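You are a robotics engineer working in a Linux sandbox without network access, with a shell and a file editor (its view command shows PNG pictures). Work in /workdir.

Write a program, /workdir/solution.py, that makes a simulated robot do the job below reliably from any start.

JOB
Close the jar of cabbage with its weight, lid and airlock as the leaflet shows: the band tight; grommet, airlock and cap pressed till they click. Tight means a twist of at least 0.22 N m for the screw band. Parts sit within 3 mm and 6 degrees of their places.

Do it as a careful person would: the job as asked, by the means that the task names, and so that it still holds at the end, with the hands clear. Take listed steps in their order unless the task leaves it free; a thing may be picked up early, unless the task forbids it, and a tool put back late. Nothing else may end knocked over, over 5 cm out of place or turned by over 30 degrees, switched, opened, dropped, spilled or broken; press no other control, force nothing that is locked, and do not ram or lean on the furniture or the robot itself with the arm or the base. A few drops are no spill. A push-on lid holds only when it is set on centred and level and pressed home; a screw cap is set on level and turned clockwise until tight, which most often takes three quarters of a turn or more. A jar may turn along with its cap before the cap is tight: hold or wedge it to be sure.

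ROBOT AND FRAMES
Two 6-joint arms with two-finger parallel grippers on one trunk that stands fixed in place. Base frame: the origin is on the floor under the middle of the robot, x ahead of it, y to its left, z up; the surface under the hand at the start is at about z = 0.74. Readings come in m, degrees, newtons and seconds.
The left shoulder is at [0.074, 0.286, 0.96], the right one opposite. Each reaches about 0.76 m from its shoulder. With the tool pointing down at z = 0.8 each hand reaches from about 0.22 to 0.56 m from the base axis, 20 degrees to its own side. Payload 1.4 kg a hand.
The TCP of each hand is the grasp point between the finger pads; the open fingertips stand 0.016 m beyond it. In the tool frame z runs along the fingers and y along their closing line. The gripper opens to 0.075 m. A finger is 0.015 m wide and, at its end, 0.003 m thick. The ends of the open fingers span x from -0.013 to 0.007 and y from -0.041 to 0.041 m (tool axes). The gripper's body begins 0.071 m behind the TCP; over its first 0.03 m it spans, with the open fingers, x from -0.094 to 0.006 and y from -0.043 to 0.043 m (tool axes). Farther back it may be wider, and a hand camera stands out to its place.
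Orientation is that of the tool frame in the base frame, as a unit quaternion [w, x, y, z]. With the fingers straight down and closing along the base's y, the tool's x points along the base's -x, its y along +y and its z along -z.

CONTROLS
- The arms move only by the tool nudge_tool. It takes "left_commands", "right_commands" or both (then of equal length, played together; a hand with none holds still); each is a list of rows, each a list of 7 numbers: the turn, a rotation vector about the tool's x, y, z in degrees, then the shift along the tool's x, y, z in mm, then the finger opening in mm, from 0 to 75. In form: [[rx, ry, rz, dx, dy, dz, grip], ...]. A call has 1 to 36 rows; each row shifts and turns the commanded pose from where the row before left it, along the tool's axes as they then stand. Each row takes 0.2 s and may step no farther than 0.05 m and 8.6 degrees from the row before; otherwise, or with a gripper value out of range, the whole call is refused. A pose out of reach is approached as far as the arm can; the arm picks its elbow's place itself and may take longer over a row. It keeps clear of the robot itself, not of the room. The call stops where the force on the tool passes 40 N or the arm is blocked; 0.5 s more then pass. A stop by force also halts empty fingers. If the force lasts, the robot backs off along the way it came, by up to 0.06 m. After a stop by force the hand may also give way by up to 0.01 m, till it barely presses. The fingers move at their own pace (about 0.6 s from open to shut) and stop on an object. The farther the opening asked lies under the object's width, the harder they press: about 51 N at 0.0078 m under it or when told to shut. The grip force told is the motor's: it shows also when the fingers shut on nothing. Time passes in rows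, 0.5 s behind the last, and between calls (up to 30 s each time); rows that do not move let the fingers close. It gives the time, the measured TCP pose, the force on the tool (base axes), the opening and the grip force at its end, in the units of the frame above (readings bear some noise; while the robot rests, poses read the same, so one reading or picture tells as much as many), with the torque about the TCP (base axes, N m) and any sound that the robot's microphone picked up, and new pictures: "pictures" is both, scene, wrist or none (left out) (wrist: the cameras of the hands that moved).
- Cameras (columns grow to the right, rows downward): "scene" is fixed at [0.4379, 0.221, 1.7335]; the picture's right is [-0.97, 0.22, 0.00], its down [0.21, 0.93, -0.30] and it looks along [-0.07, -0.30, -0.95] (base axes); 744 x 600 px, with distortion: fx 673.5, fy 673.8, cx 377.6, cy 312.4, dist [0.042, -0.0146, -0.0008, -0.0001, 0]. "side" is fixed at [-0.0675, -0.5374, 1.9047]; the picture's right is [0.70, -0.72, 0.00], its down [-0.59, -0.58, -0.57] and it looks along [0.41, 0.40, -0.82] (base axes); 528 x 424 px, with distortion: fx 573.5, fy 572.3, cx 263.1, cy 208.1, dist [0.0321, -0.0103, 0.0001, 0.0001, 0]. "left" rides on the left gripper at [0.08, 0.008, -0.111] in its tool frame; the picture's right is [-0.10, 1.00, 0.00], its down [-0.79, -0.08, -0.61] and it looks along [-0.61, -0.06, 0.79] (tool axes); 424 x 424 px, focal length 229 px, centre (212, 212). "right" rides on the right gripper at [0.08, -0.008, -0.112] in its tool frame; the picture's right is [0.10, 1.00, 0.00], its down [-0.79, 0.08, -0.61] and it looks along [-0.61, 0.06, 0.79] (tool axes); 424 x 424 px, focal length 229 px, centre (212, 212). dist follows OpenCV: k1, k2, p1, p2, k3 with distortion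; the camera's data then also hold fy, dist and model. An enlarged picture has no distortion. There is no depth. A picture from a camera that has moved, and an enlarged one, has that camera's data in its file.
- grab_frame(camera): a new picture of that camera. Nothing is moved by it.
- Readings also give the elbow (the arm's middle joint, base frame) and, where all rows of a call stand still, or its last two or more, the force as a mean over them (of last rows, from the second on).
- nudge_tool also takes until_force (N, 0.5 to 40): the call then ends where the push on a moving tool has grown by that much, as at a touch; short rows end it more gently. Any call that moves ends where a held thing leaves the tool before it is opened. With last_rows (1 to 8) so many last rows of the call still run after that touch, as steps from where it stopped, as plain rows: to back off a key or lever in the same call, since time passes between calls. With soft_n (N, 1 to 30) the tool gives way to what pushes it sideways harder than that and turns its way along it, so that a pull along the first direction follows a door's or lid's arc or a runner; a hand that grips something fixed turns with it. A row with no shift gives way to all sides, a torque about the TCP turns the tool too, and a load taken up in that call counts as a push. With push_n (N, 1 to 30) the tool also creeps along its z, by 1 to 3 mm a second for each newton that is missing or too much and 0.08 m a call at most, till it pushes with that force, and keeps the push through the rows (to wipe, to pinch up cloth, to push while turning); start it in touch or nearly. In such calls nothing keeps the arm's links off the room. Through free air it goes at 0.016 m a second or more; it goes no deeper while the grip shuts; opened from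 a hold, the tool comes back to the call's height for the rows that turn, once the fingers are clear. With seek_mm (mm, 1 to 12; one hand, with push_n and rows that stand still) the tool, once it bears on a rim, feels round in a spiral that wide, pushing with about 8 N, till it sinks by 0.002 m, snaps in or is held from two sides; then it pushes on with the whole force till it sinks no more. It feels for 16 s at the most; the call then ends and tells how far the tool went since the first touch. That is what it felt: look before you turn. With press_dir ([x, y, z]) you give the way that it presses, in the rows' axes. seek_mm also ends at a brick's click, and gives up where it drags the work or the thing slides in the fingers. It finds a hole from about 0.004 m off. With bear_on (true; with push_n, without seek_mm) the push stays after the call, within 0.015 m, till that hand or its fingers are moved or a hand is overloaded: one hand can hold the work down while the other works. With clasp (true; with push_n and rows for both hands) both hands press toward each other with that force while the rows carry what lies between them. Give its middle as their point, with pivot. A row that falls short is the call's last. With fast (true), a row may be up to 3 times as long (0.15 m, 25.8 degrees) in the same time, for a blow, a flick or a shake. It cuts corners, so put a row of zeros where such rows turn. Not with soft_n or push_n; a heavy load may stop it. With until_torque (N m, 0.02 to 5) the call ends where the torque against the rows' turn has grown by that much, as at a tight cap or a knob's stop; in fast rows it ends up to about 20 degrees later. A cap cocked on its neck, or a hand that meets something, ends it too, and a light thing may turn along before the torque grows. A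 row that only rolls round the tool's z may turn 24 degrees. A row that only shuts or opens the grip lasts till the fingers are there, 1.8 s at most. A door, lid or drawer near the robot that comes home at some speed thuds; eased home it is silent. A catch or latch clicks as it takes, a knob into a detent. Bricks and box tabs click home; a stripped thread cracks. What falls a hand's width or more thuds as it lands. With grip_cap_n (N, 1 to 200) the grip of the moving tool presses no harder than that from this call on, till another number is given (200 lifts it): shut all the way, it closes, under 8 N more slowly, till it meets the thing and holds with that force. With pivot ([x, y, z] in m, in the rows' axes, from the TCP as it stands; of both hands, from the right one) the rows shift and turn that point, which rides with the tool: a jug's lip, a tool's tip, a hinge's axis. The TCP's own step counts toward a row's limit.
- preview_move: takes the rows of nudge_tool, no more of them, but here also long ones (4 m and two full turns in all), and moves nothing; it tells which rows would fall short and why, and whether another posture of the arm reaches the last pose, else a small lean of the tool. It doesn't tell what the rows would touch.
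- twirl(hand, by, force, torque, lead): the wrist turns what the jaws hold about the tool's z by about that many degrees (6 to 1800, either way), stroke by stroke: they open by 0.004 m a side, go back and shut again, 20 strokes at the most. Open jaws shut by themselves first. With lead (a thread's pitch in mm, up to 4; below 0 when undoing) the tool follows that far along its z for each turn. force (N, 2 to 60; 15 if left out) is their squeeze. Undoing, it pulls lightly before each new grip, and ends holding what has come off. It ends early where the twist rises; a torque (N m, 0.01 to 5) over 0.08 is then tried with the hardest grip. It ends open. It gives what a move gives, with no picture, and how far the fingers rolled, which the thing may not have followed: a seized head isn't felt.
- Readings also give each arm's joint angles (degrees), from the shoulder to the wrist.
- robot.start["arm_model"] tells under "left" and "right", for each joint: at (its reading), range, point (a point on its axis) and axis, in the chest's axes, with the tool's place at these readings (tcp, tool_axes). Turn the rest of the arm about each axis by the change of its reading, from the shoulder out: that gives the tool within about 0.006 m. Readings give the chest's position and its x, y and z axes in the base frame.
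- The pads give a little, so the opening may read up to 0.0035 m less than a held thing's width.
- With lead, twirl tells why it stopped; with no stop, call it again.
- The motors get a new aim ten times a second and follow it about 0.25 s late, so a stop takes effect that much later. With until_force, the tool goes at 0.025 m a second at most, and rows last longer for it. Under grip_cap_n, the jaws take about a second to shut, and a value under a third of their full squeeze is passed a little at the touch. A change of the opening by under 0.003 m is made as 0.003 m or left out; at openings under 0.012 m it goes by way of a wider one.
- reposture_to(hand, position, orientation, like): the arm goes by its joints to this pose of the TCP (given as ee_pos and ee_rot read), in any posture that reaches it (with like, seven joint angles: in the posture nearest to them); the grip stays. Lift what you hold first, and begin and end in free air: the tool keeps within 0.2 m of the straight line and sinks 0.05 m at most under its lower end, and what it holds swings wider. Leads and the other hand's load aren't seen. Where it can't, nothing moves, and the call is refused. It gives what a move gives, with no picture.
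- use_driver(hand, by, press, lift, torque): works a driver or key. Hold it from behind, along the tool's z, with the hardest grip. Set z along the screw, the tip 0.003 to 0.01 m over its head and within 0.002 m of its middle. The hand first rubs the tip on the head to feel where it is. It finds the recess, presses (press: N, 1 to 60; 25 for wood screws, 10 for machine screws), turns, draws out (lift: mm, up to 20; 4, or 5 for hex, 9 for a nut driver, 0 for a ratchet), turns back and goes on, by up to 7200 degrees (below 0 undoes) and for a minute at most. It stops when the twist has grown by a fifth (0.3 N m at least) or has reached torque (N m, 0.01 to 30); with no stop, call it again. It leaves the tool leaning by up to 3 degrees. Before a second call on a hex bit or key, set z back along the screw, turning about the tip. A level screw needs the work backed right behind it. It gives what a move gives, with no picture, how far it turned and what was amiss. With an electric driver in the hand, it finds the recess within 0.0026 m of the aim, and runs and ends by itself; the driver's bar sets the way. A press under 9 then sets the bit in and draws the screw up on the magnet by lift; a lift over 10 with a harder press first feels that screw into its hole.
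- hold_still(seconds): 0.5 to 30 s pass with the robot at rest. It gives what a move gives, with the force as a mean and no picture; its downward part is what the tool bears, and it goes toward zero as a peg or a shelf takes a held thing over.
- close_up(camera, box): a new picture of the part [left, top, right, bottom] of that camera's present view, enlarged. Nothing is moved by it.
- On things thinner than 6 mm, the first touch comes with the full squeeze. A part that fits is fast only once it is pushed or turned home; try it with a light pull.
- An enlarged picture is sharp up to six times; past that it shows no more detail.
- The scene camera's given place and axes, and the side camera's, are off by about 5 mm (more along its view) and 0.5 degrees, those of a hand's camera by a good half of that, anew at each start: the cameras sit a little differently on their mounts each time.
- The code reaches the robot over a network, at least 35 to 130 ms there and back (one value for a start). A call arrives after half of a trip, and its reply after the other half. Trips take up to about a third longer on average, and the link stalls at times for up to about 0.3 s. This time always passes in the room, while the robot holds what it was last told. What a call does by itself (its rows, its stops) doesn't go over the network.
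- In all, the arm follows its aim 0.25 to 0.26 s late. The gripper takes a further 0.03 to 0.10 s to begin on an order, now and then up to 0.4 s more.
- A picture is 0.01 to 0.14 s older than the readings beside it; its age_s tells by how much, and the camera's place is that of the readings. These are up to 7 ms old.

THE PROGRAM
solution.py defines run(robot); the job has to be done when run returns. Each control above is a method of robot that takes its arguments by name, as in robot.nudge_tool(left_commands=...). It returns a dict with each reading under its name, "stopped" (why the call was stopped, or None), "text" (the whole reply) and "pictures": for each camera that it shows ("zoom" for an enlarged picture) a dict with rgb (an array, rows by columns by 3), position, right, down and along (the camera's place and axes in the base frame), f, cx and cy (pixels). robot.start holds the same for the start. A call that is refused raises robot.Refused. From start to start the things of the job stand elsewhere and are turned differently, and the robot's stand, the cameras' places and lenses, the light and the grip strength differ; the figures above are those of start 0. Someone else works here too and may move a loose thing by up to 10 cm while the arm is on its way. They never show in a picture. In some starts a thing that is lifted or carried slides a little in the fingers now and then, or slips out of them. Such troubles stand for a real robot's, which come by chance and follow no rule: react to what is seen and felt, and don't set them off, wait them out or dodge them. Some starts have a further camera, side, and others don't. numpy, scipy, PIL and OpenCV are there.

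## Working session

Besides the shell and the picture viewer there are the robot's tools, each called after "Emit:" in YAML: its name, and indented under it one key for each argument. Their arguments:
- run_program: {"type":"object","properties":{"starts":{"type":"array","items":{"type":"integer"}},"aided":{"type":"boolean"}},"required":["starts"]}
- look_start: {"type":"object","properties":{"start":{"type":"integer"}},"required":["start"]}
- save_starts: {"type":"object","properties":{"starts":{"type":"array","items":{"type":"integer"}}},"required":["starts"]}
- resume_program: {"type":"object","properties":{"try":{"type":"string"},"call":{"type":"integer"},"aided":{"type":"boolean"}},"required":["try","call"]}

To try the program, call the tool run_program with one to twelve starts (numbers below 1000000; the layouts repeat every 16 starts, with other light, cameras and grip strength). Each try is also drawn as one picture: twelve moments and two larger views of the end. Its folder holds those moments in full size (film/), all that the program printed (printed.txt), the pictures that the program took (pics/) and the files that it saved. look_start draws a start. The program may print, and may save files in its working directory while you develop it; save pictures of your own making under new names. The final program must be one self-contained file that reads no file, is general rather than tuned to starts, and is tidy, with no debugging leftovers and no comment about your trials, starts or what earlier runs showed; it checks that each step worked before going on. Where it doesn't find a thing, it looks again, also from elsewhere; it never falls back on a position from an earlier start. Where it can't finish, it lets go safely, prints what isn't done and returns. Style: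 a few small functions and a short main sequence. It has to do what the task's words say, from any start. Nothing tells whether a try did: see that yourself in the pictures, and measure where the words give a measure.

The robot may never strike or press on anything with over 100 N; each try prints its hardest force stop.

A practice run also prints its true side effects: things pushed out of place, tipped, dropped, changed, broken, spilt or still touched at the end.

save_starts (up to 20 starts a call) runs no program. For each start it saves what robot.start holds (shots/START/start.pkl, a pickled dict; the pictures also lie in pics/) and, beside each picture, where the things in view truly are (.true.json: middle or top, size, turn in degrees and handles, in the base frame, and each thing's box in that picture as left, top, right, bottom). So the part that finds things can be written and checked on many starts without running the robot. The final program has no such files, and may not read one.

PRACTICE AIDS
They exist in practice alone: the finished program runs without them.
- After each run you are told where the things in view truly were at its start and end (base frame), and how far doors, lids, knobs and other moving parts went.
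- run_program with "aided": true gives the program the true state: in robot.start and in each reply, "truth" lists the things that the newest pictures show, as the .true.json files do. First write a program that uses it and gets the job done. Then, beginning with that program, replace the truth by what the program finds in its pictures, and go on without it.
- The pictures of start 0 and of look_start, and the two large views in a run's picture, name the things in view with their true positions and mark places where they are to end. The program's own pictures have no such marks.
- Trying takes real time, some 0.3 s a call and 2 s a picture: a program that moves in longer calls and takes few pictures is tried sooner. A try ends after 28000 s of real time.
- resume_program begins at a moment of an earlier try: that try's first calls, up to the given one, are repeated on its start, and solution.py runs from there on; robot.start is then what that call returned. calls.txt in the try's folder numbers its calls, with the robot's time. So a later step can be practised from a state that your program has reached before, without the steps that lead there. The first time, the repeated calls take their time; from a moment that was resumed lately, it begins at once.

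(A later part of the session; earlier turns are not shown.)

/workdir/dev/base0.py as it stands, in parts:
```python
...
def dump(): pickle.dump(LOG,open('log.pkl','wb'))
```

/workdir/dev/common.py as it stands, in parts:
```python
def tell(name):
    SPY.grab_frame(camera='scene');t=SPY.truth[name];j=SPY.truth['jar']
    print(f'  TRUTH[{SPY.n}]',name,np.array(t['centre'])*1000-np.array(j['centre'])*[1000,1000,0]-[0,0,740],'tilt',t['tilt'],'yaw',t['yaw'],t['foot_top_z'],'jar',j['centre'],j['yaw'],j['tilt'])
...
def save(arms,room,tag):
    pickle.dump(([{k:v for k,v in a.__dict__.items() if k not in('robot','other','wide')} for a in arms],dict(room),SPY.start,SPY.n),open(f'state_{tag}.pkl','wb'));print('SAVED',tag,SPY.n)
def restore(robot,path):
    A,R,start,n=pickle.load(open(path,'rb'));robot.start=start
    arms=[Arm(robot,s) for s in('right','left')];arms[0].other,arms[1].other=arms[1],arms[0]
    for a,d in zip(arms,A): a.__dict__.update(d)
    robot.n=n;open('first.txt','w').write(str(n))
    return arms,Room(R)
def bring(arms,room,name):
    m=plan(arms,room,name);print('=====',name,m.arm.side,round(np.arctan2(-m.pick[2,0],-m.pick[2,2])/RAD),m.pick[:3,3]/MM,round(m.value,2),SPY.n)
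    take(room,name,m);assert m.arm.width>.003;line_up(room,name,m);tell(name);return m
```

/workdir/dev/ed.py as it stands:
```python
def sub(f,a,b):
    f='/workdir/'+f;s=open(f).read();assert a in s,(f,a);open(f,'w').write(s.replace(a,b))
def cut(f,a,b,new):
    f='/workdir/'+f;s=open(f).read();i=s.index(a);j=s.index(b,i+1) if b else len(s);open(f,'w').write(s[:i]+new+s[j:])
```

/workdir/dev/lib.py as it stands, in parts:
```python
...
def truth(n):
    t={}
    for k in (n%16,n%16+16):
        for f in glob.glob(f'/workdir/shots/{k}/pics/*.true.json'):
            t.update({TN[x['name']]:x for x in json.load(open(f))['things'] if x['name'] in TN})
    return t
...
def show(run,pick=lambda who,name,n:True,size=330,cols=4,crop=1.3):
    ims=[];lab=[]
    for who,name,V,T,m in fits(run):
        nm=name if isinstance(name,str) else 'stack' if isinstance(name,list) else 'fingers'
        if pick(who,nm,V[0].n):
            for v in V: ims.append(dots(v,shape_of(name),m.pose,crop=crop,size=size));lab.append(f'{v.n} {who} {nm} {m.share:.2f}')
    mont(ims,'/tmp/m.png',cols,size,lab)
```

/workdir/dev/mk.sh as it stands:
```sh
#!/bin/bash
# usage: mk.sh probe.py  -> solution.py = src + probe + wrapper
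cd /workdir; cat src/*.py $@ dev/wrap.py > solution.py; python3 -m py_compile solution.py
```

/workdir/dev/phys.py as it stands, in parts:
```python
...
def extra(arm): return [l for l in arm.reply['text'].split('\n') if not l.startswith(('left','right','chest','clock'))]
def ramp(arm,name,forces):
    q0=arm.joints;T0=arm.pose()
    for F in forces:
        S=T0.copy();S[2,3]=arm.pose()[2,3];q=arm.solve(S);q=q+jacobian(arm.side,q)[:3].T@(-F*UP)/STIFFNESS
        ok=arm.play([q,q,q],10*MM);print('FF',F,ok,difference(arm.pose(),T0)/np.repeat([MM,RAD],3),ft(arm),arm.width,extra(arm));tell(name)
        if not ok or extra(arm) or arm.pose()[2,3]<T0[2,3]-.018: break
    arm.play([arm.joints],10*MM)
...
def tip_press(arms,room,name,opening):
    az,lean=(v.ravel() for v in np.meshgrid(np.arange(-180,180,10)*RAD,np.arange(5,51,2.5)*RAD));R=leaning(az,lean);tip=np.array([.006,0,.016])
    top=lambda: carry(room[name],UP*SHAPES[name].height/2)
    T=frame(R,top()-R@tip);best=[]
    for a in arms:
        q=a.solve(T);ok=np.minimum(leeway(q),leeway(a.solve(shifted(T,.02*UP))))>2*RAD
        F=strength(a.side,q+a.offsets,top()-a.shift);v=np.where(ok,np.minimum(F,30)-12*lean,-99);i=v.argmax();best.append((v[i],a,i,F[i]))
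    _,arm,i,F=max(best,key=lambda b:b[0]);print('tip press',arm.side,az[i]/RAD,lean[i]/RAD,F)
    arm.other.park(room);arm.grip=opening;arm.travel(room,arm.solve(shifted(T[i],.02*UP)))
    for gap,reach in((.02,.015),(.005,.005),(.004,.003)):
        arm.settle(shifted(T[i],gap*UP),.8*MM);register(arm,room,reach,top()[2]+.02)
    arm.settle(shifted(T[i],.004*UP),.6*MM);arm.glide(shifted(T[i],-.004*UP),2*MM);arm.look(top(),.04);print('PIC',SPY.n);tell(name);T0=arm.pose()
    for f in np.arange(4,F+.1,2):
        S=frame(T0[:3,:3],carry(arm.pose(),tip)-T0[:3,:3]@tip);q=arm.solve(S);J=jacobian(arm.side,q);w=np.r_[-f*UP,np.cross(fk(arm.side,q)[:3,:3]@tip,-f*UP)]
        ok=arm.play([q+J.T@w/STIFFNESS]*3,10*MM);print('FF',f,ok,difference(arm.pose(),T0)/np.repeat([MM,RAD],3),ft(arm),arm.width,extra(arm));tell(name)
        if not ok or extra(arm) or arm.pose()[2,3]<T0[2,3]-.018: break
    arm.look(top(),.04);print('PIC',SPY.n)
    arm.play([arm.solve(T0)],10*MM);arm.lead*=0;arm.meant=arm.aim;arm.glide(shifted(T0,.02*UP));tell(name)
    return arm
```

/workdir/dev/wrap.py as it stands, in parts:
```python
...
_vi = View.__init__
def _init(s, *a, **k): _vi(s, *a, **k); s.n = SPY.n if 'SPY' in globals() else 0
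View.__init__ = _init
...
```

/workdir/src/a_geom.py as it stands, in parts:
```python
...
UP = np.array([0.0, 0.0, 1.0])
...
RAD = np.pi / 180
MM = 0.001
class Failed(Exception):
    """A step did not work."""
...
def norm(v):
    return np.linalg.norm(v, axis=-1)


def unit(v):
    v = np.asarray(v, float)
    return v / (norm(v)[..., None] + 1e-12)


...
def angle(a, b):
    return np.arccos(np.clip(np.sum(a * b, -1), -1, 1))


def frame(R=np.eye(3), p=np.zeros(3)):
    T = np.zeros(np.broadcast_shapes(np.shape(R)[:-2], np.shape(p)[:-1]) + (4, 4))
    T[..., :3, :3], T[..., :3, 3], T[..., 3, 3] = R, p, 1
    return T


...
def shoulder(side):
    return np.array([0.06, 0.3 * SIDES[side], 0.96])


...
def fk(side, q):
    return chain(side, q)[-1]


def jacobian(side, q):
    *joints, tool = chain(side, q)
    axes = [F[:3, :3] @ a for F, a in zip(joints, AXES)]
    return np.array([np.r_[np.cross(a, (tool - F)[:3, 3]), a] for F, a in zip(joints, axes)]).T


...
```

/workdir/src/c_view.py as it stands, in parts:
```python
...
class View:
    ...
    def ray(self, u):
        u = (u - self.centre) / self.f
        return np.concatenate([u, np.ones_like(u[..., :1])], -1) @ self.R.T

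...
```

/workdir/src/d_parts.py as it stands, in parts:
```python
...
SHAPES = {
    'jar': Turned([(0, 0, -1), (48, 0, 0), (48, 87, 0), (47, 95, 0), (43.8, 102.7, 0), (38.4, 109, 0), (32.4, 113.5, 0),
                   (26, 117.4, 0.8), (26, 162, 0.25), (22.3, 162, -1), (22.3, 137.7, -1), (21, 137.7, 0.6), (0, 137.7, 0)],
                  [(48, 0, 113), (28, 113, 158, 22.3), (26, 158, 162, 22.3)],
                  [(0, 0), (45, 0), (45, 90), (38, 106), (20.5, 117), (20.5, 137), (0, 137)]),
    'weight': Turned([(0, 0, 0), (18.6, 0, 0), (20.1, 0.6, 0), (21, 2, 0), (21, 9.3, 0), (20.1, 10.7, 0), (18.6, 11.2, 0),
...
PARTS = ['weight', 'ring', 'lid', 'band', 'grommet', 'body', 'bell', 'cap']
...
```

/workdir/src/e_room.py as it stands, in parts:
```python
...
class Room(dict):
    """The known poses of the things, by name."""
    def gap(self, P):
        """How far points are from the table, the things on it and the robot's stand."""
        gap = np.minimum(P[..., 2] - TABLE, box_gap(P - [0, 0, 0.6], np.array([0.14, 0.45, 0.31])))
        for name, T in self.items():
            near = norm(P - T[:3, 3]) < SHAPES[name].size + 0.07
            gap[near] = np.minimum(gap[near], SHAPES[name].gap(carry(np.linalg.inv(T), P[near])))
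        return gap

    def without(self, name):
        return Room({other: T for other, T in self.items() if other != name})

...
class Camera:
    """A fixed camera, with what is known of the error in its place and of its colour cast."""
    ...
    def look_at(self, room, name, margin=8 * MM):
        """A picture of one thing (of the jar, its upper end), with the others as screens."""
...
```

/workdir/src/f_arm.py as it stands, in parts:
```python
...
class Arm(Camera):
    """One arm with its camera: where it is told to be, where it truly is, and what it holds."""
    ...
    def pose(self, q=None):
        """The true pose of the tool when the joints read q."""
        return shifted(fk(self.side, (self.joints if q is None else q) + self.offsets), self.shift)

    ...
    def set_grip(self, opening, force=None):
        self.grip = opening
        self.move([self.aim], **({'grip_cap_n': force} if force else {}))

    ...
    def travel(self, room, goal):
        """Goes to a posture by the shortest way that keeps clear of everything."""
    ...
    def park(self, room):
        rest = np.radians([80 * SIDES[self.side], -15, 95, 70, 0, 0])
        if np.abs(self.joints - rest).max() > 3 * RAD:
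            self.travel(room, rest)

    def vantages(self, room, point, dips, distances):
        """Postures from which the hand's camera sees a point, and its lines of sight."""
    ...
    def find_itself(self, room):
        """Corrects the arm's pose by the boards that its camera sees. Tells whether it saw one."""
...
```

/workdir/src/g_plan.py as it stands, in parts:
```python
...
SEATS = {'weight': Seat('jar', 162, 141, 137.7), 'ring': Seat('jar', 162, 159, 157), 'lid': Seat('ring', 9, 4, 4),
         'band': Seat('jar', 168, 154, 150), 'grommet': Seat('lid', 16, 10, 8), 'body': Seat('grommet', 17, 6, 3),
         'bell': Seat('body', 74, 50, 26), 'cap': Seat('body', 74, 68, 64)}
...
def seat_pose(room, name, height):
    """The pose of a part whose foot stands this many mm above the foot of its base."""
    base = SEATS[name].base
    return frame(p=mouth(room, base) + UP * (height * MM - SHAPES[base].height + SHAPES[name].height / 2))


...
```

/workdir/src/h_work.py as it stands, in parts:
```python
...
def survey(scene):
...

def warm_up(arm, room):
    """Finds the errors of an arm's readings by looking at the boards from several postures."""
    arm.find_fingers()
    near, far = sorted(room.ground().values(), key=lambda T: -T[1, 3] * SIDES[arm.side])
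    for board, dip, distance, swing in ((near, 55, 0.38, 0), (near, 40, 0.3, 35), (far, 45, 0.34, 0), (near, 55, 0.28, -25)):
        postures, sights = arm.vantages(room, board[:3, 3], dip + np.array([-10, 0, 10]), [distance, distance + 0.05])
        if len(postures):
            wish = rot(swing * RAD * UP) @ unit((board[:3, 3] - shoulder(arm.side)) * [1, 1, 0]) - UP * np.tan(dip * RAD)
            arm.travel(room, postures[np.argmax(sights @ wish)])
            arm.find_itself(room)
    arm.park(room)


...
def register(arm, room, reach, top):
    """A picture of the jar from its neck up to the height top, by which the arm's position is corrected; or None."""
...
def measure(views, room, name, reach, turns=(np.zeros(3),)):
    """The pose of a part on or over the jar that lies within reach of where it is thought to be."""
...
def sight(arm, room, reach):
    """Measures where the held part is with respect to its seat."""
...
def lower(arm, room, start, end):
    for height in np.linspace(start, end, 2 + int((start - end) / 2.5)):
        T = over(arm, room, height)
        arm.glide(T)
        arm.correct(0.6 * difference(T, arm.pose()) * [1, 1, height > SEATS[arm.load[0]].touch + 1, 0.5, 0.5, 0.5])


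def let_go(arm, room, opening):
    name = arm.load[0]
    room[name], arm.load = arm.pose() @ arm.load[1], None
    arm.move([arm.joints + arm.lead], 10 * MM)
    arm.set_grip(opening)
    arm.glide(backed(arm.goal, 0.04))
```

Emit:
resume_program:
  try: "023_start10"
  call: 482
  aided: true

```text
start 10: the program ran to its end; ended at 675 s after 125 calls; force stops 0; side effects: none; picture: runs/027_start10/film.png
truly, at the start (base frame, m): fermenting jar middle [0.491, 0.033, 0.821], turned 24.0 degrees; clay weight middle [0.485, 0.172, 0.768], turned -84.0 degrees; sealing ring middle [0.454, 0.286, 0.762], turned -164.0 degrees; pierced lid middle [0.393, 0.163, 0.766], turned -84.0 degrees; float bell middle [0.434, -0.144, 0.774], turned 45.0 degrees; screw band middle [0.384, 0.254, 0.768], turned -84.0 degrees; rubber grommet middle [0.394, -0.124, 0.758], turned -90.0 degrees; airlock body middle [0.493, -0.259, 0.757], turned -99.0 degrees; airlock cap middle [0.372, -0.19, 0.764], turned 33.0 degrees; airlock board middle [0.43, -0.16, 0.749], turned -90.0 degrees; lid board middle [0.434, 0.213, 0.749], turned -84.0 degrees
truly, at the end (base frame, m): fermenting jar middle [0.49, 0.031, 0.821], turned 14.0 degrees; pierced lid middle [0.491, 0.032, 0.909], turned -96.0 degrees; float bell middle [0.432, -0.142, 0.774], turned 45.0 degrees; screw band middle [0.49, 0.031, 0.9], turned 68.0 degrees; rubber grommet middle [0.491, 0.032, 0.918], turned -71.0 degrees; airlock body middle [0.491, 0.032, 0.949], turned -151.0 degrees; airlock cap middle [0.37, -0.188, 0.764], turned 33.0 degrees; airlock leaflet middle [0.729, -0.04, 0.873], turned -86.0 degrees; lid board middle [0.434, 0.213, 0.749], turned -84.0 degrees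; airlock board middle [0.428, -0.158, 0.749], turned -90.0 degrees
```

```bash
cd /workdir; cat runs/027*/out.txt
```

```text
  TRUTH[486] grommet [  1.   1. 178.] tilt 0 yaw -71.0 [0.909, 0.926] jar [0.49, 0.031, 0.821] 14.0 0
===== body right 84 [ -8.76  -1.86 -10.81] 1.93 486
  [499] took body seen 0.75 width 33.3 10.0
  [502] register right 0.73 [-1.96  3.73 -2.8 ]
  [503] register left 0.76 [-2.31  1.29 -2.98]
      measure grommet [0.88, 0.75] [ 0.04 -0.    0.09 -0.03  0.27] off seat [ 0.04 -0.    8.09] tilt 0.3
      measure body [0.63, 0.61] [-0.43  1.24 -0.43 -0.5   0.53] off seat [-1.46  5.17 30.58] tilt 1.0
  [507] register right 0.74 [-1.29  0.89 -0.39]
  [508] register left 0.77 [-0.02  0.    0.04]
      measure grommet [0.86, 0.72] [-0.   -0.03  0.01  0.05  0.19] off seat [ 0.04 -0.04  8.11] tilt 0.5
      measure body [0.63, 0.65] [ 0.34  0.27  0.32 -0.06 -0.14] off seat [-0.89  0.65 21.13] tilt 0.2
  [515] register right 0.74 [ 0.65 -1.04 -0.59]
  [516] register left 0.76 [-0.19  0.04  0.08]
      measure grommet [0.94, 0.7] [ 0.03  0.   -0.01  0.05  0.13] off seat [ 0.07 -0.03  8.09] tilt 0.6
      measure body [0.63, 0.63] [ 0.11  0.22  0.33  0.13 -0.29] off seat [ 1.21 -0.67 20.44] tilt 0.4
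  [528] register right 0.74 [-0.29  0.47 -0.02]
  [529] register left 0.75 [-0.1  -0.21 -0.07]
      measure grommet [0.92, 0.69] [-0.01 -0.03 -0.02 -0.02  0.12] off seat [ 0.06 -0.07  8.07] tilt 0.7
      measure body [0.64, 0.61] [-0.05 -0.14 -0.23  0.12  0.27] off seat [-0.63 -0.33 19.5 ] tilt 0.3
  [533] register right 0.74 [0.01 0.13 0.03]
  [534] register left 0.75 [-0.07 -0.05 -0.01]
      measure grommet [0.92, 0.68] [-0.02  0.03 -0.01 -0.01  0.12] off seat [ 0.04 -0.03  8.06] tilt 0.8
      measure body [0.62, 0.64] [-0.05 -0.05 -0.   -0.23 -0.08] off seat [-0.24 -0.37 20.1 ] tilt 0.4
  TRUTH[535] body [  0.   1. 226.] tilt 1 yaw -152.0 [0.929, 1.003] jar [0.49, 0.031, 0.821] 14.0 0
SAVED over 535
  [541] lowered to 10 [ 1.28  0.97 11.83] [0.0, 0.8, 1.2]
  TRUTH[542] body [  2.   2. 227.] tilt 1 yaw -152.0 [0.93, 1.004] jar [0.49, 0.031, 0.821] 14.0 0
FF 2 True [-2.05 -0.78 -8.54 -1.15  1.42  0.04] [ 1.2   0.6   0.3   0.01 -0.03  0.  ] 0.0333 []
  TRUTH[544] body [  1.   1. 218.] tilt 1 yaw -152.0 [0.921, 0.996] jar [0.49, 0.031, 0.821] 14.0 0
FF 3 True [ -2.12  -0.66 -16.6   -1.45   1.83   0.05] [-0.3  -1.1   3.1   0.02  0.    0.01] 0.0333 []
  TRUTH[546] body [  1.   1. 211.] tilt 1 yaw -152.0 [0.913, 0.988] jar [0.49, 0.031, 0.821] 14.0 0
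FF 4 True [ -1.34   0.24 -17.4   -0.68   0.8    0.09] [-1.1  -2.1   5.9  -0.04  0.01  0.03] 0.0333 []
  TRUTH[548] body [  1.   2. 211.] tilt 0 yaw -152.0 [0.913, 0.988] jar [0.49, 0.031, 0.821] 14.0 0
FF 5 True [ -1.79   0.1  -18.25  -0.38   0.39   0.08] [-2.4  -1.3   5.9  -0.03  0.04  0.  ] 0.0333 []
  TRUTH[550] body [  1.   1. 210.] tilt 0 yaw -153.0 [0.913, 0.988] jar [0.49, 0.031, 0.821] 14.0 0
  [552] register right 0.65 [ 0.25 -1.61  0.21]
  [553] register left 0.75 [-0.03 -0.59 -0.16]
      measure grommet [0.6, 0.63] [ 0.08 -0.06  0.28  0.14  0.18] off seat [ 0.11 -0.09  8.35] tilt 1.0
      measure body [0.55, 0.6] [ 0.38  0.56  0.19 -0.13  0.51] off seat [-0.01  0.39  4.48] tilt 0.5
SAVED low 553
  TRUTH[557] body [  1.   1. 211.] tilt 0 yaw -153.0 [0.914, 0.988] jar [0.49, 0.031, 0.821] 14.0 0
SAVED free 557
  [558] register right 0.63 [ 0.43  0.41 -0.54]
  [559] register left 0.76 [-0.39  0.72  0.36]
      measure body [0.65, 0.72] [ 0.05 -0.08 -0.05  0.22 -0.28] off seat [0.04 0.31 4.43] tilt 0.8
tip press left -29.999999999999996 27.5 25.023976884752734
  [573] register left 0.7 [ 0.16 -2.54  3.57]
  [579] register left 0.76 [-0.03  0.02 -0.03]
  [581] register left 0.76 [-0.09 -0.37 -0.23]
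PIC 584
  TRUTH[585] body [  1.   1. 211.] tilt 0 yaw -152.0 [0.913, 0.988] jar [0.49, 0.031, 0.821] 14.0 0
FF 4.0 True [-1.04 -0.56 -1.11 -0.13 -0.   -0.07] [ 1.   -0.5   5.2   0.01  0.   -0.02] 0.0281 []
  TRUTH[587] body [  1.   1. 210.] tilt 0 yaw -152.0 [0.913, 0.988] jar [0.49, 0.031, 0.821] 14.0 0
FF 6.0 True [-1.35 -1.36 -1.49 -0.34  0.06 -0.12] [ 1.7  -1.2   9.1  -0.01  0.   -0.01] 0.0281 []
  TRUTH[589] body [  1.   0. 210.] tilt 1 yaw -152.0 [0.913, 0.988] jar [0.49, 0.031, 0.821] 14.0 0
FF 8.0 True [-2.67 -1.68 -1.7  -0.07  0.1  -0.18] [ 1.6  -0.7   8.5  -0.04  0.   -0.01] 0.0281 []
  TRUTH[591] body [  1.   1. 210.] tilt 0 yaw -152.0 [0.913, 0.987] jar [0.49, 0.031, 0.821] 14.0 0
FF 10.0 True [-2.6  -1.85 -2.56 -0.35 -0.07 -0.26] [ 0.7  -0.1  10.6   0.   -0.01 -0.03] 0.0281 []
  TRUTH[593] body [  1.   0. 210.] tilt 0 yaw -152.0 [0.913, 0.987] jar [0.49, 0.031, 0.821] 14.0 0
FF 12.0 True [-3.21 -1.75 -2.98 -0.14  0.13 -0.31] [-1.    0.9  10.9  -0.03  0.   -0.02] 0.0281 []
  TRUTH[595] body [  1.   1. 210.] tilt 0 yaw -152.0 [0.913, 0.987] jar [0.49, 0.031, 0.821] 14.0 0
FF 14.0 True [-3.9  -1.46 -3.47 -0.19  0.28  0.03] [-0.4   0.8  13.2  -0.02  0.   -0.01] 0.0281 []
  TRUTH[597] body [  1.   0. 210.] tilt 0 yaw -151.0 [0.913, 0.987] jar [0.49, 0.031, 0.821] 14.0 0
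FF 16.0 True [-2.74 -2.24 -4.66 -0.35 -0.17  0.13] [ 1.1   1.1  16.4  -0.03 -0.04 -0.04] 0.0281 []
  TRUTH[599] body [  2.   0. 210.] tilt 3 yaw -151.0 [0.912, 0.988] jar [0.49, 0.031, 0.821] 14.0 0
FF 18.0 True [-1.85 -2.83 -5.49 -0.35 -0.17  0.13] [ 0.5   1.9  17.7  -0.01 -0.07 -0.02] 0.0281 []
  TRUTH[601] body [  2.   0. 210.] tilt 4 yaw -151.0 [0.911, 0.988] jar [0.49, 0.031, 0.821] 14.0 0
FF 20.0 True [-4.88 -0.92 -7.7   0.13  0.56  0.11] [-1.    1.5  20.4  -0.04 -0.03 -0.01] 0.0281 ['heard: snap']
  TRUTH[603] body [  1.   1. 209.] tilt 1 yaw -151.0 [0.912, 0.987] jar [0.49, 0.031, 0.821] 14.0 0
PIC 604
  TRUTH[607] body [  1.   1. 209.] tilt 0 yaw -151.0 [0.912, 0.986] jar [0.49, 0.031, 0.821] 14.0 0
SAVED pressed 607
calls 607 cpu 14
```

```bash
cd /workdir
python3 - <<'E'
exec(open('/workdir/dev/ed.py').read())
sub('dev/phys.py','J=jacobian(arm.side,q);w=np.r_[-f*UP,np.cross(fk(arm.side,q)[:3,:3]@tip,-f*UP)]','J=jacobian(arm.side,q+arm.offsets);w=np.r_[-f*UP,np.cross(arm.pose(q)[:3,:3]@tip,-f*UP)]')
sub('dev/phys.py','q=q+jacobian(arm.side,q)[:3].T','q=q+jacobian(arm.side,q+arm.offsets)[:3].T')
E
cat > dev/p10.py <<'E'
def run(robot):
    arms,room=restore(robot,'/workdir/runs/027_start10/state_pressed.pkl');room['body']=seat_pose(room,'body',3)
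    name='bell';s=SEATS[name];m=bring(arms,room,name);arm=m.arm;save(arms,room,'over');lower(arm,room,s.touch+3,s.release);tell(name)
    ramp(arm,name,[1,2]);sight(arm,room,.005);save(arms,room,'low');let_go(arm,room,m.opening);tell(name);print(extra(arm));room[name]=seat_pose(room,name,s.home);save(arms,room,'free')
    room[name]=measure([register(a,room,.005,1.01) for a in arms],room,name,.008).pose
    name='cap';s=SEATS[name];m=bring(arms,room,name);arm=m.arm;save(arms,room,'over2');lower(arm,room,s.touch+3,s.release);tell(name)
    ramp(arm,name,[2,3,4,5]);sight(arm,room,.005);save(arms,room,'low2');let_go(arm,room,m.opening);tell(name);save(arms,room,'free2')
    room[name]=measure([register(a,room,.005,1.01) for a in arms],room,name,.004).pose
    tip_press(arms,room,name,.02);save(arms,room,'pressed')
    for a in arms: a.park(room)
    tell(name);tell('bell')
E
dev/mk.sh dev/common.py dev/phys.py dev/p10.py
```

```text
(no output)
```

Emit:
resume_program:
  try: "027_start10"
  call: 607
  aided: true

```text
start 10: the program ran to its end; ended at 905 s after 222 calls; force stops 0; side effects: none; picture: runs/028_start10/film.png
truly, at the start (base frame, m): fermenting jar middle [0.491, 0.033, 0.821], turned 24.0 degrees; clay weight middle [0.485, 0.172, 0.768], turned -84.0 degrees; sealing ring middle [0.454, 0.286, 0.762], turned -164.0 degrees; pierced lid middle [0.393, 0.163, 0.766], turned -84.0 degrees; float bell middle [0.434, -0.144, 0.774], turned 45.0 degrees; screw band middle [0.384, 0.254, 0.768], turned -84.0 degrees; rubber grommet middle [0.394, -0.124, 0.758], turned -90.0 degrees; airlock body middle [0.493, -0.259, 0.757], turned -99.0 degrees; airlock cap middle [0.372, -0.19, 0.764], turned 33.0 degrees; airlock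 board middle [0.43, -0.16, 0.749], turned -90.0 degrees; lid board middle [0.434, 0.213, 0.749], turned -84.0 degrees
truly, at the end (base frame, m): fermenting jar middle [0.49, 0.031, 0.821], turned 14.0 degrees; pierced lid middle [0.491, 0.032, 0.909], turned -96.0 degrees; float bell middle [0.491, 0.034, 0.955], turned 57.0 degrees; screw band middle [0.49, 0.031, 0.9], turned 68.0 degrees; rubber grommet middle [0.491, 0.032, 0.918], turned -71.0 degrees; airlock body middle [0.491, 0.032, 0.949], turned -151.0 degrees; airlock cap middle [0.491, 0.032, 0.984], turned 61.0 degrees
```

```bash
cd /workdir; grep -v "measure body\|register" runs/028*/out.txt | cut -c1-150; grep "register\|measure body" runs/028*/out.txt | head -12
```

```text
===== bell left 30 [-3.01  3.34 11.54] 2.32 607
  [622] took bell seen 0.81 width 21.1 11.2
      measure bell [0.8, 0.82] [-1.41  2.07  1.22  2.6   0.7 ] off seat [-10.66   7.56  97.16] tilt 2.8
      measure bell [0.78, 0.97] [-0.41  0.    0.22 -0.06 -1.89] off seat [ 0.31 -0.2  76.97] tilt 1.9
      measure bell [0.75, 0.92] [ 0.05  0.09 -0.05 -0.63  0.24] off seat [-0.21 -1.79 79.13] tilt 0.6
      measure bell [0.79, 0.94] [ 0.04  0.05  0.05 -0.22  0.36] off seat [ 0.9   0.57 78.74] tilt 0.3
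      measure bell [0.8, 0.89] [ 0.21  0.19 -0.18 -1.81  0.7 ] off seat [ 1.32  0.6  79.48] tilt 1.7
      measure bell [0.77, 0.94] [-0.29 -0.33  0.16  2.4  -1.26] off seat [ 0.35 -1.18 79.22] tilt 3.0
      measure bell [0.76, 0.94] [ 0.11  0.06 -0.02 -0.46  0.05] off seat [-0.16 -1.13 79.12] tilt 0.5
  TRUTH[676] bell [  1.   0. 267.] tilt 3 yaw 57.0 [0.99, 1.023] jar [0.49, 0.031, 0.821] 14.0 0
SAVED over 676
  [688] lowered to 50 [-0.09 -0.58 13.06] [-3.6, -0.2, 2.1]
  TRUTH[689] bell [  2.   0. 252.] tilt 3 yaw 57.0 [0.975, 1.008] jar [0.49, 0.031, 0.821] 14.0 0
FF 1 True [-0.5  -0.7   0.3  -0.04  0.13 -0.14] [-0.7   0.7   2.1  -0.05 -0.02  0.01] 0.0211 []
  TRUTH[691] bell [  2.   0. 252.] tilt 3 yaw 57.0 [0.975, 1.008] jar [0.49, 0.031, 0.821] 14.0 0
FF 2 True [-0.6  -0.6   0.11 -0.07  0.14 -0.04] [-0.7   0.6   1.8  -0.02 -0.03 -0.03] 0.0211 []
  TRUTH[693] bell [  2.   0. 252.] tilt 3 yaw 57.0 [0.975, 1.008] jar [0.49, 0.031, 0.821] 14.0 0
      measure bell [0.77, 0.75] [ 0.09  0.27 -0.15 -2.96  0.44] off seat [ 1.09 -0.62 63.46] tilt 3.8
SAVED low 696
  TRUTH[700] bell [  1.   2. 215.] tilt 2 yaw 57.0 [0.939, 0.972] jar [0.49, 0.031, 0.821] 14.0 0
[]
SAVED free 700
      measure bell [0.73, 0.63] [-0.34  2.41  1.01  0.37  0.03] off seat [-0.34  2.41 27.01] tilt 0.4
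===== cap left 30 [-2.25  3.9  12.49] 2.12 702
  [723] took cap seen 0.85 width 40.3 14.1
      measure cap [0.82, 0.73] [-0.08 -0.01  0.65 -0.13 -0.38] off seat [-8.69  4.46 94.27] tilt 0.6
      measure cap [0.83, 0.84] [ 0.14 -0.06 -0.04 -0.62  0.02] off seat [ 1.17 -0.55 78.88] tilt 0.5
      measure cap [0.84, 0.82] [-0.02 -0.   -0.01  0.05  0.05] off seat [ 0.94  0.01 79.2 ] tilt 0.2
      measure cap [0.84, 0.82] [-0.01  0.03  0.02 -0.1  -0.06] off seat [ 0.93  0.09 79.03] tilt 0.3
      measure cap [0.86, 0.81] [ 0.03 -0.04 -0.02  0.12  0.1 ] off seat [ 0.83  0.13 79.01] tilt 0.2
      measure cap [0.84, 0.7] [-0.39  0.29  0.26  0.68 -0.14] off seat [ 0.42  0.43 79.08] tilt 0.9
  TRUTH[759] cap [  2.   1. 257.] tilt 1 yaw 57.0 [0.99, 1.003] jar [0.49, 0.031, 0.821] 14.0 0
SAVED over2 759
  [764] lowered to 68 [-0.18  0.96  0.13] [1.1, 0.4, 0.6]
  TRUTH[765] cap [  1.   0. 245.] tilt 1 yaw 57.0 [0.979, 0.992] jar [0.49, 0.031, 0.821] 14.0 0
FF 2 True [-0.44  0.02 -1.51  0.13 -0.05 -0.08] [ 1.2  -1.1   3.5   0.    0.05  0.01] 0.0403 []
  TRUTH[767] cap [  1.   1. 245.] tilt 1 yaw 57.0 [0.978, 0.991] jar [0.49, 0.031, 0.821] 14.0 0
FF 3 True [-0.45  0.02 -1.81  0.13 -0.05 -0.08] [ 0.7  -0.5   5.2   0.02 -0.01  0.  ] 0.0403 []
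  TRUTH[769] cap [  1.   1. 245.] tilt 1 yaw 57.0 [0.978, 0.991] jar [0.49, 0.031, 0.821] 14.0 0
FF 4 True [-0.75  0.22 -2.01  0.17  0.06 -0.08] [-0.9   0.2   2.5   0.02  0.02 -0.02] 0.0403 []
  TRUTH[771] cap [  1.   1. 245.] tilt 1 yaw 57.0 [0.978, 0.991] jar [0.49, 0.031, 0.821] 14.0 0
FF 5 True [-0.66  0.23 -2.3   0.09 -0.15 -0.07] [ 0.8  -0.8   6.5   0.03  0.02 -0.01] 0.0403 []
  TRUTH[773] cap [  1.   1. 245.] tilt 1 yaw 57.0 [0.978, 0.991] jar [0.49, 0.031, 0.821] 14.0 0
      measure cap [0.86, 0.8] [ 0.34 -0.31 -0.25 -0.45  0.05] off seat [ 0.09  0.1  67.04] tilt 0.2
SAVED low2 776
  TRUTH[780] cap [  1.   1. 245.] tilt 0 yaw 59.0 [0.979, 0.991] jar [0.49, 0.031, 0.821] 14.0 0
SAVED free2 780
      measure cap [0.88, 0.95] [ 0.01  0.06 -0.05  0.3  -0.11] off seat [ 0.1   0.16 66.99] tilt 0.5
tip press left -40.0 27.5 25.243821612440847
PIC 810
  TRUTH[811] cap [  1.   0. 245.] tilt 0 yaw 61.0 [0.979, 0.991] jar [0.49, 0.031, 0.821] 14.0 0
FF 4.0 True [-1.89  0.37 -1.1   0.04  0.44  0.01] [-1.1   0.4   1.9   0.01  0.02 -0.03] 0.0192 []
  TRUTH[813] cap [  0.   1. 245.] tilt 0 yaw 61.0 [0.979, 0.991] jar [0.49, 0.031, 0.821] 14.0 0
FF 6.0 True [-1.8   0.18 -1.79 -0.1   0.25  0.23] [ 0.4  -1.    7.2  -0.04  0.02  0.  ] 0.0192 []
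  TRUTH[815] cap [  0.   1. 245.] tilt 0 yaw 61.0 [0.978, 0.991] jar [0.49, 0.031, 0.821] 14.0 0
FF 8.0 True [-1.92  0.18 -2.3   0.    0.21  0.26] [-1.2   1.1   6.8  -0.04 -0.01  0.01] 0.0192 []
  TRUTH[817] cap [  0.   1. 245.] tilt 0 yaw 61.0 [0.978, 0.991] jar [0.49, 0.031, 0.821] 14.0 0
FF 10.0 True [-1.84  0.19 -3.01  0.03  0.2   0.15] [-1.9  1.1  8.4  0.   0.   0. ] 0.0192 []
  TRUTH[819] cap [  1.   0. 244.] tilt 1 yaw 61.0 [0.978, 0.991] jar [0.49, 0.031, 0.821] 14.0 0
FF 12.0 True [-2.05  0.4  -3.92  0.17  0.26  0.17] [ 0.3  -0.5  11.4  -0.07  0.01 -0.02] 0.0192 ['heard: snap']
  TRUTH[821] cap [  1.   1. 243.] tilt 0 yaw 61.0 [0.977, 0.99] jar [0.49, 0.031, 0.821] 14.0 0
PIC 822
  TRUTH[825] cap [  1.   1. 244.] tilt 0 yaw 61.0 [0.978, 0.99] jar [0.49, 0.031, 0.821] 14.0 0
SAVED pressed 825
  TRUTH[828] cap [  1.   1. 244.] tilt 0 yaw 61.0 [0.978, 0.99] jar [0.49, 0.031, 0.821] 14.0 0
  TRUTH[829] bell [  1.   3. 215.] tilt 0 yaw 57.0 [0.939, 0.971] jar [0.49, 0.031, 0.821] 14.0 0
calls 829 cpu 29
  [625] register left 0.78 [-6.09  4.87  1.63]
  [626] register right 0.8 [-3.62 -1.5   2.38]
      measure body [0.67, 0.76] [-0.06  0.01  0.    0.13  0.21] off seat [-0.06  0.01  3.  ] tilt 0.2
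  [642] register left 0.8 [ 0.57  0.23 -0.73]
  [643] register right 0.77 [-0.34 -0.21  0.42]
      measure body [0.7, 0.69] [-0.02  0.    0.03  0.07  0.  ] off seat [-0.08  0.01  3.03] tilt 0.3
  [648] register left 0.81 [-0.73 -1.29  0.39]
  [649] register right 0.77 [-0.06  0.09 -0.2 ]
      measure body [0.7, 0.67] [-0.01  0.01  0.    0.07  0.02] off seat [-0.09  0.03  3.03] tilt 0.4
  [653] register left 0.8 [ 0.38  0.82 -0.27]
  [654] register right 0.77 [-0.09  0.05 -0.01]
      measure body [0.69, 0.67] [ 0.   -0.01  0.    0.11 -0.07] off seat [-0.09  0.02  3.03] tilt 0.4
```

```bash
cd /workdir
python3 - <<'E'
exec(open('/workdir/dev/ed.py').read())
sub('src/h_work.py','''def warm_up(''','''def look_closely(arms, room, name, views):
    """A picture of a part from near by, from a side that the other views don't show."""
    point, options = room[name][:3, 3], []
    seen_from = unit(point - np.array([view.eye for view in views]))
    for arm in arms:
        postures, sights = arm.vantages(room, point, [30, 42, 55], [0.2, 0.25])
        rays = point - sights[:, None] * np.arange(0.03, 0.2, 0.01)[:, None]
        unhindered = np.minimum(room.without(name).gap(rays).min(1) / SHAPES[name].size, 0.8)
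        value = 2 * unhindered - (sights @ seen_from.T).max(1) - 3 * norm((arm.pose(postures) @ arm.mount)[:, :3, 3] - point)
        options += [(v, arm, q) for v, q in zip(value - 0.4 * postures[:, 4] ** 2 - abs(point[1] - shoulder(arm.side)[1]), postures)]
    if not options:
        raise Failed(f'no hand gets near the {name}')
    _, arm, q = max(options, key=lambda option: option[0])
    arm.other.park(room)
    arm.travel(room, q)
    arm.find_itself(room)
    return arm.look_at(room, name, 0.025)


def warm_up(''')
E
cat > dev/p12.py <<'E'
def run(robot):
    arms=[Arm(robot,s) for s in('right','left')];arms[0].other,arms[1].other=arms[1],arms[0]
    for a in arms: a.park(Room())
    scene=Camera(robot,'scene');room=survey(scene);print('scene shift',scene.shift/MM)
    d=room['airlock board'][:3,3]-robot.truth['airlock board']['centre'] if 'airlock board' in robot.truth else room['lid board'][:3,3]-robot.truth['lid board']['centre']
    surveyed=Room(room);data={}
    for k in PARTS+['jar']:
        t=robot.truth[k];e=(room[k][:3,3]-d-t['centre'])/MM;print(k,e,round(angle(room[k][:3,2],UP)/RAD),t['tilt'])
        if norm(e)>12: room[k]=frame(p=t['centre']+d);print('   WRONG PLACE')
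        if k!='jar': data[k]=[scene.look_at(room,k,.025)]
    for a in arms: warm_up(a,room);a.set_grip(.075)
    for k in sorted(PARTS,key=lambda k:room[k][1,3]):
        for i in range(2): data[k].append(look_closely(arms,room,k,data[k]))
        print(k,[round(float(v.ray(v.extent/2)[2]),2) for v in data[k]],robot.truth[k]['centre'])
    for a in arms: a.park(room)
    robot.grab_frame(camera='scene')
    nm=lambda sh: next((k for k,v in SHAPES.items() if v is sh),None) or 2*sh.half
    pickle.dump((dict(room),dict(surveyed),robot.truth,d,{k:[(v.n,v.camera,v.gains,[(nm(a),b) for a,b in v.screens]) for v in V] for k,V in data.items()}),open('views.pkl','wb'))
    save(arms,room,'end')
E
sed -i "s/def _init(s, \*a, \*\*k): _vi(s, \*a, \*\*k); s.n/def _init(s, *a, **k): _vi(s, *a, **k); s.gains = a[1] if len(a) > 1 else 1; s.n/" dev/wrap.py
dev/mk.sh dev/common.py dev/p12.py
```

```text
(no output)
```

Emit:
run_program:
  starts: [48,50,54,55]
  aided: true

```text
start 48: the program ran to its end; ended at 192 s after 113 calls; force stops 0; side effects: none; picture: runs/029_start48/film.png
truly, at the start (base frame, m): fermenting jar middle [0.416, -0.057, 0.821], turned -108.0 degrees; clay weight middle [0.484, 0.08, 0.768], turned -101.0 degrees; sealing ring middle [0.527, 0.19, 0.762], turned 180.0 degrees; pierced lid middle [0.34, 0.094, 0.761], turned 22.0 degrees; float bell middle [0.511, -0.32, 0.756], turned -43.0 degrees; screw band middle [0.383, 0.229, 0.763], turned -133.0 degrees; rubber grommet middle [0.512, -0.262, 0.748], turned -57.0 degrees; airlock body middle [0.459, -0.158, 0.757], turned 87.0 degrees; airlock cap middle [0.352, -0.287, 0.758], turned -79.0 degrees; airlock board middle [0.43, -0.26, 0.749], turned -90.0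 degrees; lid board middle [0.448, 0.134, 0.749], turned -101.0 degrees
truly, at the end (base frame, m): fermenting jar middle [0.416, -0.057, 0.821], turned -108.0 degrees; clay weight middle [0.484, 0.08, 0.768], turned -101.0 degrees; sealing ring middle [0.527, 0.19, 0.762], turned 180.0 degrees; pierced lid middle [0.34, 0.094, 0.761], turned 22.0 degrees; float bell middle [0.511, -0.32, 0.756], turned -43.0 degrees; screw band middle [0.383, 0.229, 0.763], turned -133.0 degrees; rubber grommet middle [0.512, -0.262, 0.748], turned -57.0 degrees; airlock body middle [0.459, -0.158, 0.757], turned 87.0 degrees; airlock cap middle [0.352, -0.287, 0.758], turned -79.0 degrees

start 50: the program ran to its end; ended at 182 s after 106 calls; force stops 0; side effects: none; picture: runs/029_start50/film.png
truly, at the start (base frame, m): fermenting jar middle [0.453, -0.108, 0.821], turned -89.0 degrees; clay weight middle [0.51, 0.065, 0.768], turned -31.0 degrees; sealing ring middle [0.483, 0.199, 0.762], turned -89.0 degrees; pierced lid middle [0.411, 0.071, 0.766], turned 32.0 degrees; float bell middle [0.423, -0.174, 0.751], turned 180.0 degrees; screw band middle [0.376, 0.155, 0.768], turned 89.0 degrees; rubber grommet middle [0.349, -0.221, 0.748], turned 137.0 degrees; airlock body middle [0.505, -0.376, 0.757], turned -99.0 degrees; airlock cap middle [0.367, -0.327, 0.757], turned 32.0 degrees; airlock board middle [0.43, -0.26, 0.749], turned -90.0 degrees; lid board middle [0.438, 0.152, 0.749], turned -89.0 degrees
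truly, at the end (base frame, m): fermenting jar middle [0.453, -0.108, 0.821], turned -89.0 degrees; clay weight middle [0.51, 0.065, 0.768], turned -31.0 degrees; sealing ring middle [0.483, 0.199, 0.762], turned -89.0 degrees; pierced lid middle [0.411, 0.071, 0.766], turned 32.0 degrees; float bell middle [0.423, -0.174, 0.751], turned 180.0 degrees; screw band middle [0.376, 0.155, 0.768], turned 89.0 degrees; rubber grommet middle [0.349, -0.221, 0.748], turned 137.0 degrees; airlock body middle [0.505, -0.376, 0.757], turned -99.0 degrees; airlock cap middle [0.367, -0.327, 0.757], turned 32.0 degrees

start 54: the program ran to its end; ended at 201 s after 109 calls; force stops 0; side effects: none; picture: runs/029_start54/film.png
truly, at the start (base frame, m): fermenting jar middle [0.479, -0.064, 0.821], turned -13.0 degrees; clay weight middle [0.53, 0.143, 0.768], turned -139.0 degrees; sealing ring middle [0.531, 0.245, 0.762], turned -130.0 degrees; pierced lid middle [0.442, 0.046, 0.753], turned -100.0 degrees; float bell middle [0.318, -0.264, 0.751], turned -91.0 degrees; screw band middle [0.391, 0.146, 0.763], turned -151.0 degrees; rubber grommet middle [0.515, -0.238, 0.749], turned 107.0 degrees; airlock body middle [0.422, -0.399, 0.757], turned 7.0 degrees; airlock cap middle [0.416, -0.338, 0.758], turned 0.0 degrees; lid board middle [0.492, 0.163, 0.749], turned -82.0 degrees; airlock board middle [0.43, -0.26, 0.749], turned -90.0 degrees
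truly, at the end (base frame, m): fermenting jar middle [0.479, -0.064, 0.821], turned -13.0 degrees; clay weight middle [0.53, 0.143, 0.768], turned -139.0 degrees; sealing ring middle [0.531, 0.245, 0.762], turned -130.0 degrees; pierced lid middle [0.442, 0.046, 0.753], turned -100.0 degrees; float bell middle [0.318, -0.264, 0.751], turned -91.0 degrees; screw band middle [0.391, 0.146, 0.763], turned -151.0 degrees; rubber grommet middle [0.515, -0.238, 0.749], turned 107.0 degrees; airlock body middle [0.422, -0.399, 0.757], turned 7.0 degrees; airlock cap middle [0.416, -0.338, 0.758], turned 0.0 degrees

start 55: the program ran to its end; ended at 195 s after 112 calls; force stops 0; side effects: none; picture: runs/029_start55/film.png
truly, at the start (base frame, m): fermenting jar middle [0.401, 0.013, 0.821], turned -58.0 degrees; clay weight middle [0.476, 0.181, 0.768], turned 29.0 degrees; sealing ring middle [0.46, 0.324, 0.762], turned 63.0 degrees; pierced lid middle [0.342, 0.144, 0.753], turned 109.0 degrees; float bell middle [0.437, -0.055, 0.751], turned -174.0 degrees; screw band middle [0.307, 0.344, 0.761], turned -21.0 degrees; rubber grommet middle [0.271, -0.116, 0.748], turned 88.0 degrees; airlock body middle [0.492, -0.294, 0.757], turned 124.0 degrees; airlock cap middle [0.416, -0.144, 0.764], turned 63.0 degrees; airlock board middle [0.38, -0.16, 0.749], turned -90.0 degrees; lid board middle [0.402, 0.256, 0.749], turned -87.0 degrees; airlock leaflet middle [0.68, 0.061, 0.873], turned -75.0 degrees
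truly, at the end (base frame, m): fermenting jar middle [0.401, 0.013, 0.821], turned -58.0 degrees; clay weight middle [0.476, 0.181, 0.768], turned 29.0 degrees; sealing ring middle [0.46, 0.324, 0.762], turned 63.0 degrees; pierced lid middle [0.342, 0.144, 0.753], turned 109.0 degrees; float bell middle [0.437, -0.055, 0.751], turned -174.0 degrees; screw band middle [0.307, 0.344, 0.761], turned -21.0 degrees; rubber grommet middle [0.271, -0.116, 0.748], turned 88.0 degrees; airlock body middle [0.492, -0.294, 0.757], turned 124.0 degrees; airlock cap middle [0.416, -0.144, 0.764], turned 63.0 degrees
```

```bash
cd /workdir; for d in runs/029*; do echo $d; cut -c1-150 $d/out.txt; done
```

```text
runs/029_start48
scene shift [ 4.51 -0.08 14.4 ]
weight [ 0.75 -0.57  0.82] 0 0
ring [ 0.42 -0.63  1.05] 0 0
lid [ 290.18 -231.6     5.22] 78 46
   WRONG PLACE
band [-0.73  0.89 -1.14] 27 27
grommet [ 0.11 -0.05  0.53] 0 0
body [-0.33  0.48 -0.03] 89 90
bell [-0.34 -0.04  0.11] 0 0
cap [ 0.03 -0.28  0.63] 47 47
jar [1.4  0.26 0.01] 0 0
bell [-0.98, -0.53, -0.71] [0.511, -0.32, 0.756]
cap [-0.93, -0.52, -0.53] [0.352, -0.287, 0.758]
grommet [-0.98, -0.7, -0.71] [0.512, -0.262, 0.748]
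body [-0.96, -0.52, -0.85] [0.459, -0.158, 0.757]
weight [-0.97, -0.55, -0.54] [0.484, 0.08, 0.768]
lid [-0.93, -0.52, -0.55] [0.34, 0.094, 0.761]
ring [-0.98, -0.51, -0.55] [0.527, 0.19, 0.762]
band [-0.94, -0.52, -0.54] [0.383, 0.229, 0.763]
SAVED end 113
calls 113 cpu 32
runs/029_start50
scene shift [-3.72  0.53 11.1 ]
weight [ 2.06  0.03 -0.08] 0 0
ring [2.22 0.68 1.07] 0 0
lid [1.23 0.39 0.27] 0 0
band [ 2.54  1.35 -1.56] 0 0
grommet [0.06 0.52 0.68] 0 0
body [ 0.03 -1.11  0.19] 91 90
bell [0.37 0.39 0.02] 89 89
cap [-1.06  0.02  1.07] 41 40
jar [0.   0.24 0.17] 0 0
body [-0.96, -0.56, -0.5] [0.505, -0.376, 0.757]
cap [-0.99, -0.49, -0.51] [0.367, -0.327, 0.757]
grommet [-0.98, -0.52, -0.69] [0.349, -0.221, 0.748]
bell [-0.96, -0.85, -0.52] [0.423, -0.174, 0.751]
weight [-0.93, -0.47, -0.54] [0.51, 0.065, 0.768]
lid [-0.95, -0.53, -0.52] [0.411, 0.071, 0.766]
band [-0.95, -0.72, -0.69] [0.376, 0.155, 0.768]
ring [-0.93, -0.73, -0.5] [0.483, 0.199, 0.762]
SAVED end 106
calls 106 cpu 27
runs/029_start54
scene shift [-0.67 -0.78  3.1 ]
weight [-3.16  1.03  0.56] 0 0
ring [-4.28  1.11  1.68] 0 0
lid [-2.44  0.23  1.51] 23 23
band [-2.92  1.45 -0.93] 28 28
grommet [-0.21  0.8   1.01] 63 63
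body [ 1.22 -0.3   0.61] 90 90
bell [-0.52 -1.28 -0.02] 89 89
cap [ 0.07 -0.65  0.64] 44 43
jar [-0.5   1.02  0.06] 0 0
body [-1.05, -0.54, -0.54] [0.422, -0.399, 0.757]
cap [-1.03, -0.48, -0.7] [0.416, -0.338, 0.758]
bell [-1.03, -0.5, -0.54] [0.318, -0.264, 0.751]
grommet [-0.98, -0.51, -0.85] [0.515, -0.238, 0.749]
lid [-0.93, -0.87, -0.54] [0.442, 0.046, 0.753]
weight [-0.89, -0.55, -0.51] [0.53, 0.143, 0.768]
band [-0.91, -0.53, -0.51] [0.391, 0.146, 0.763]
ring [-0.87, -0.56, -0.51] [0.531, 0.245, 0.762]
SAVED end 109
calls 109 cpu 23
runs/029_start55
scene shift [-0.61 -0.27 -3.28]
weight [0.25 0.3  0.68] 0 0
ring [-1.08 -0.09  1.84] 0 0
lid [0.54 0.41 4.64] 24 23
band [-1.9   0.78 -1.1 ] 21 21
grommet [-0.42 -0.42  0.07] 180 180
body [ 0.25  0.3  -0.46] 90 90
bell [0.23 0.06 0.3 ] 89 89
cap [-0.22 -0.13 -0.2 ] 0 0
jar [-0.89 -0.92 -0.71] 0 0
body [-0.96, -0.53, -0.87] [0.492, -0.294, 0.757]
cap [-0.96, -0.53, -0.52] [0.416, -0.144, 0.764]
grommet [-0.93, -0.52, -0.85] [0.271, -0.116, 0.748]
bell [-0.98, -0.55, -0.72] [0.437, -0.055, 0.751]
lid [-0.99, -0.53, -0.72] [0.342, 0.144, 0.753]
weight [-1.03, -0.51, -0.52] [0.476, 0.181, 0.768]
ring [-1.05, -0.52, -0.57] [0.46, 0.324, 0.762]
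band [-1.01, -0.54, -0.54] [0.307, 0.344, 0.761]
SAVED end 112
calls 112 cpu 31
```

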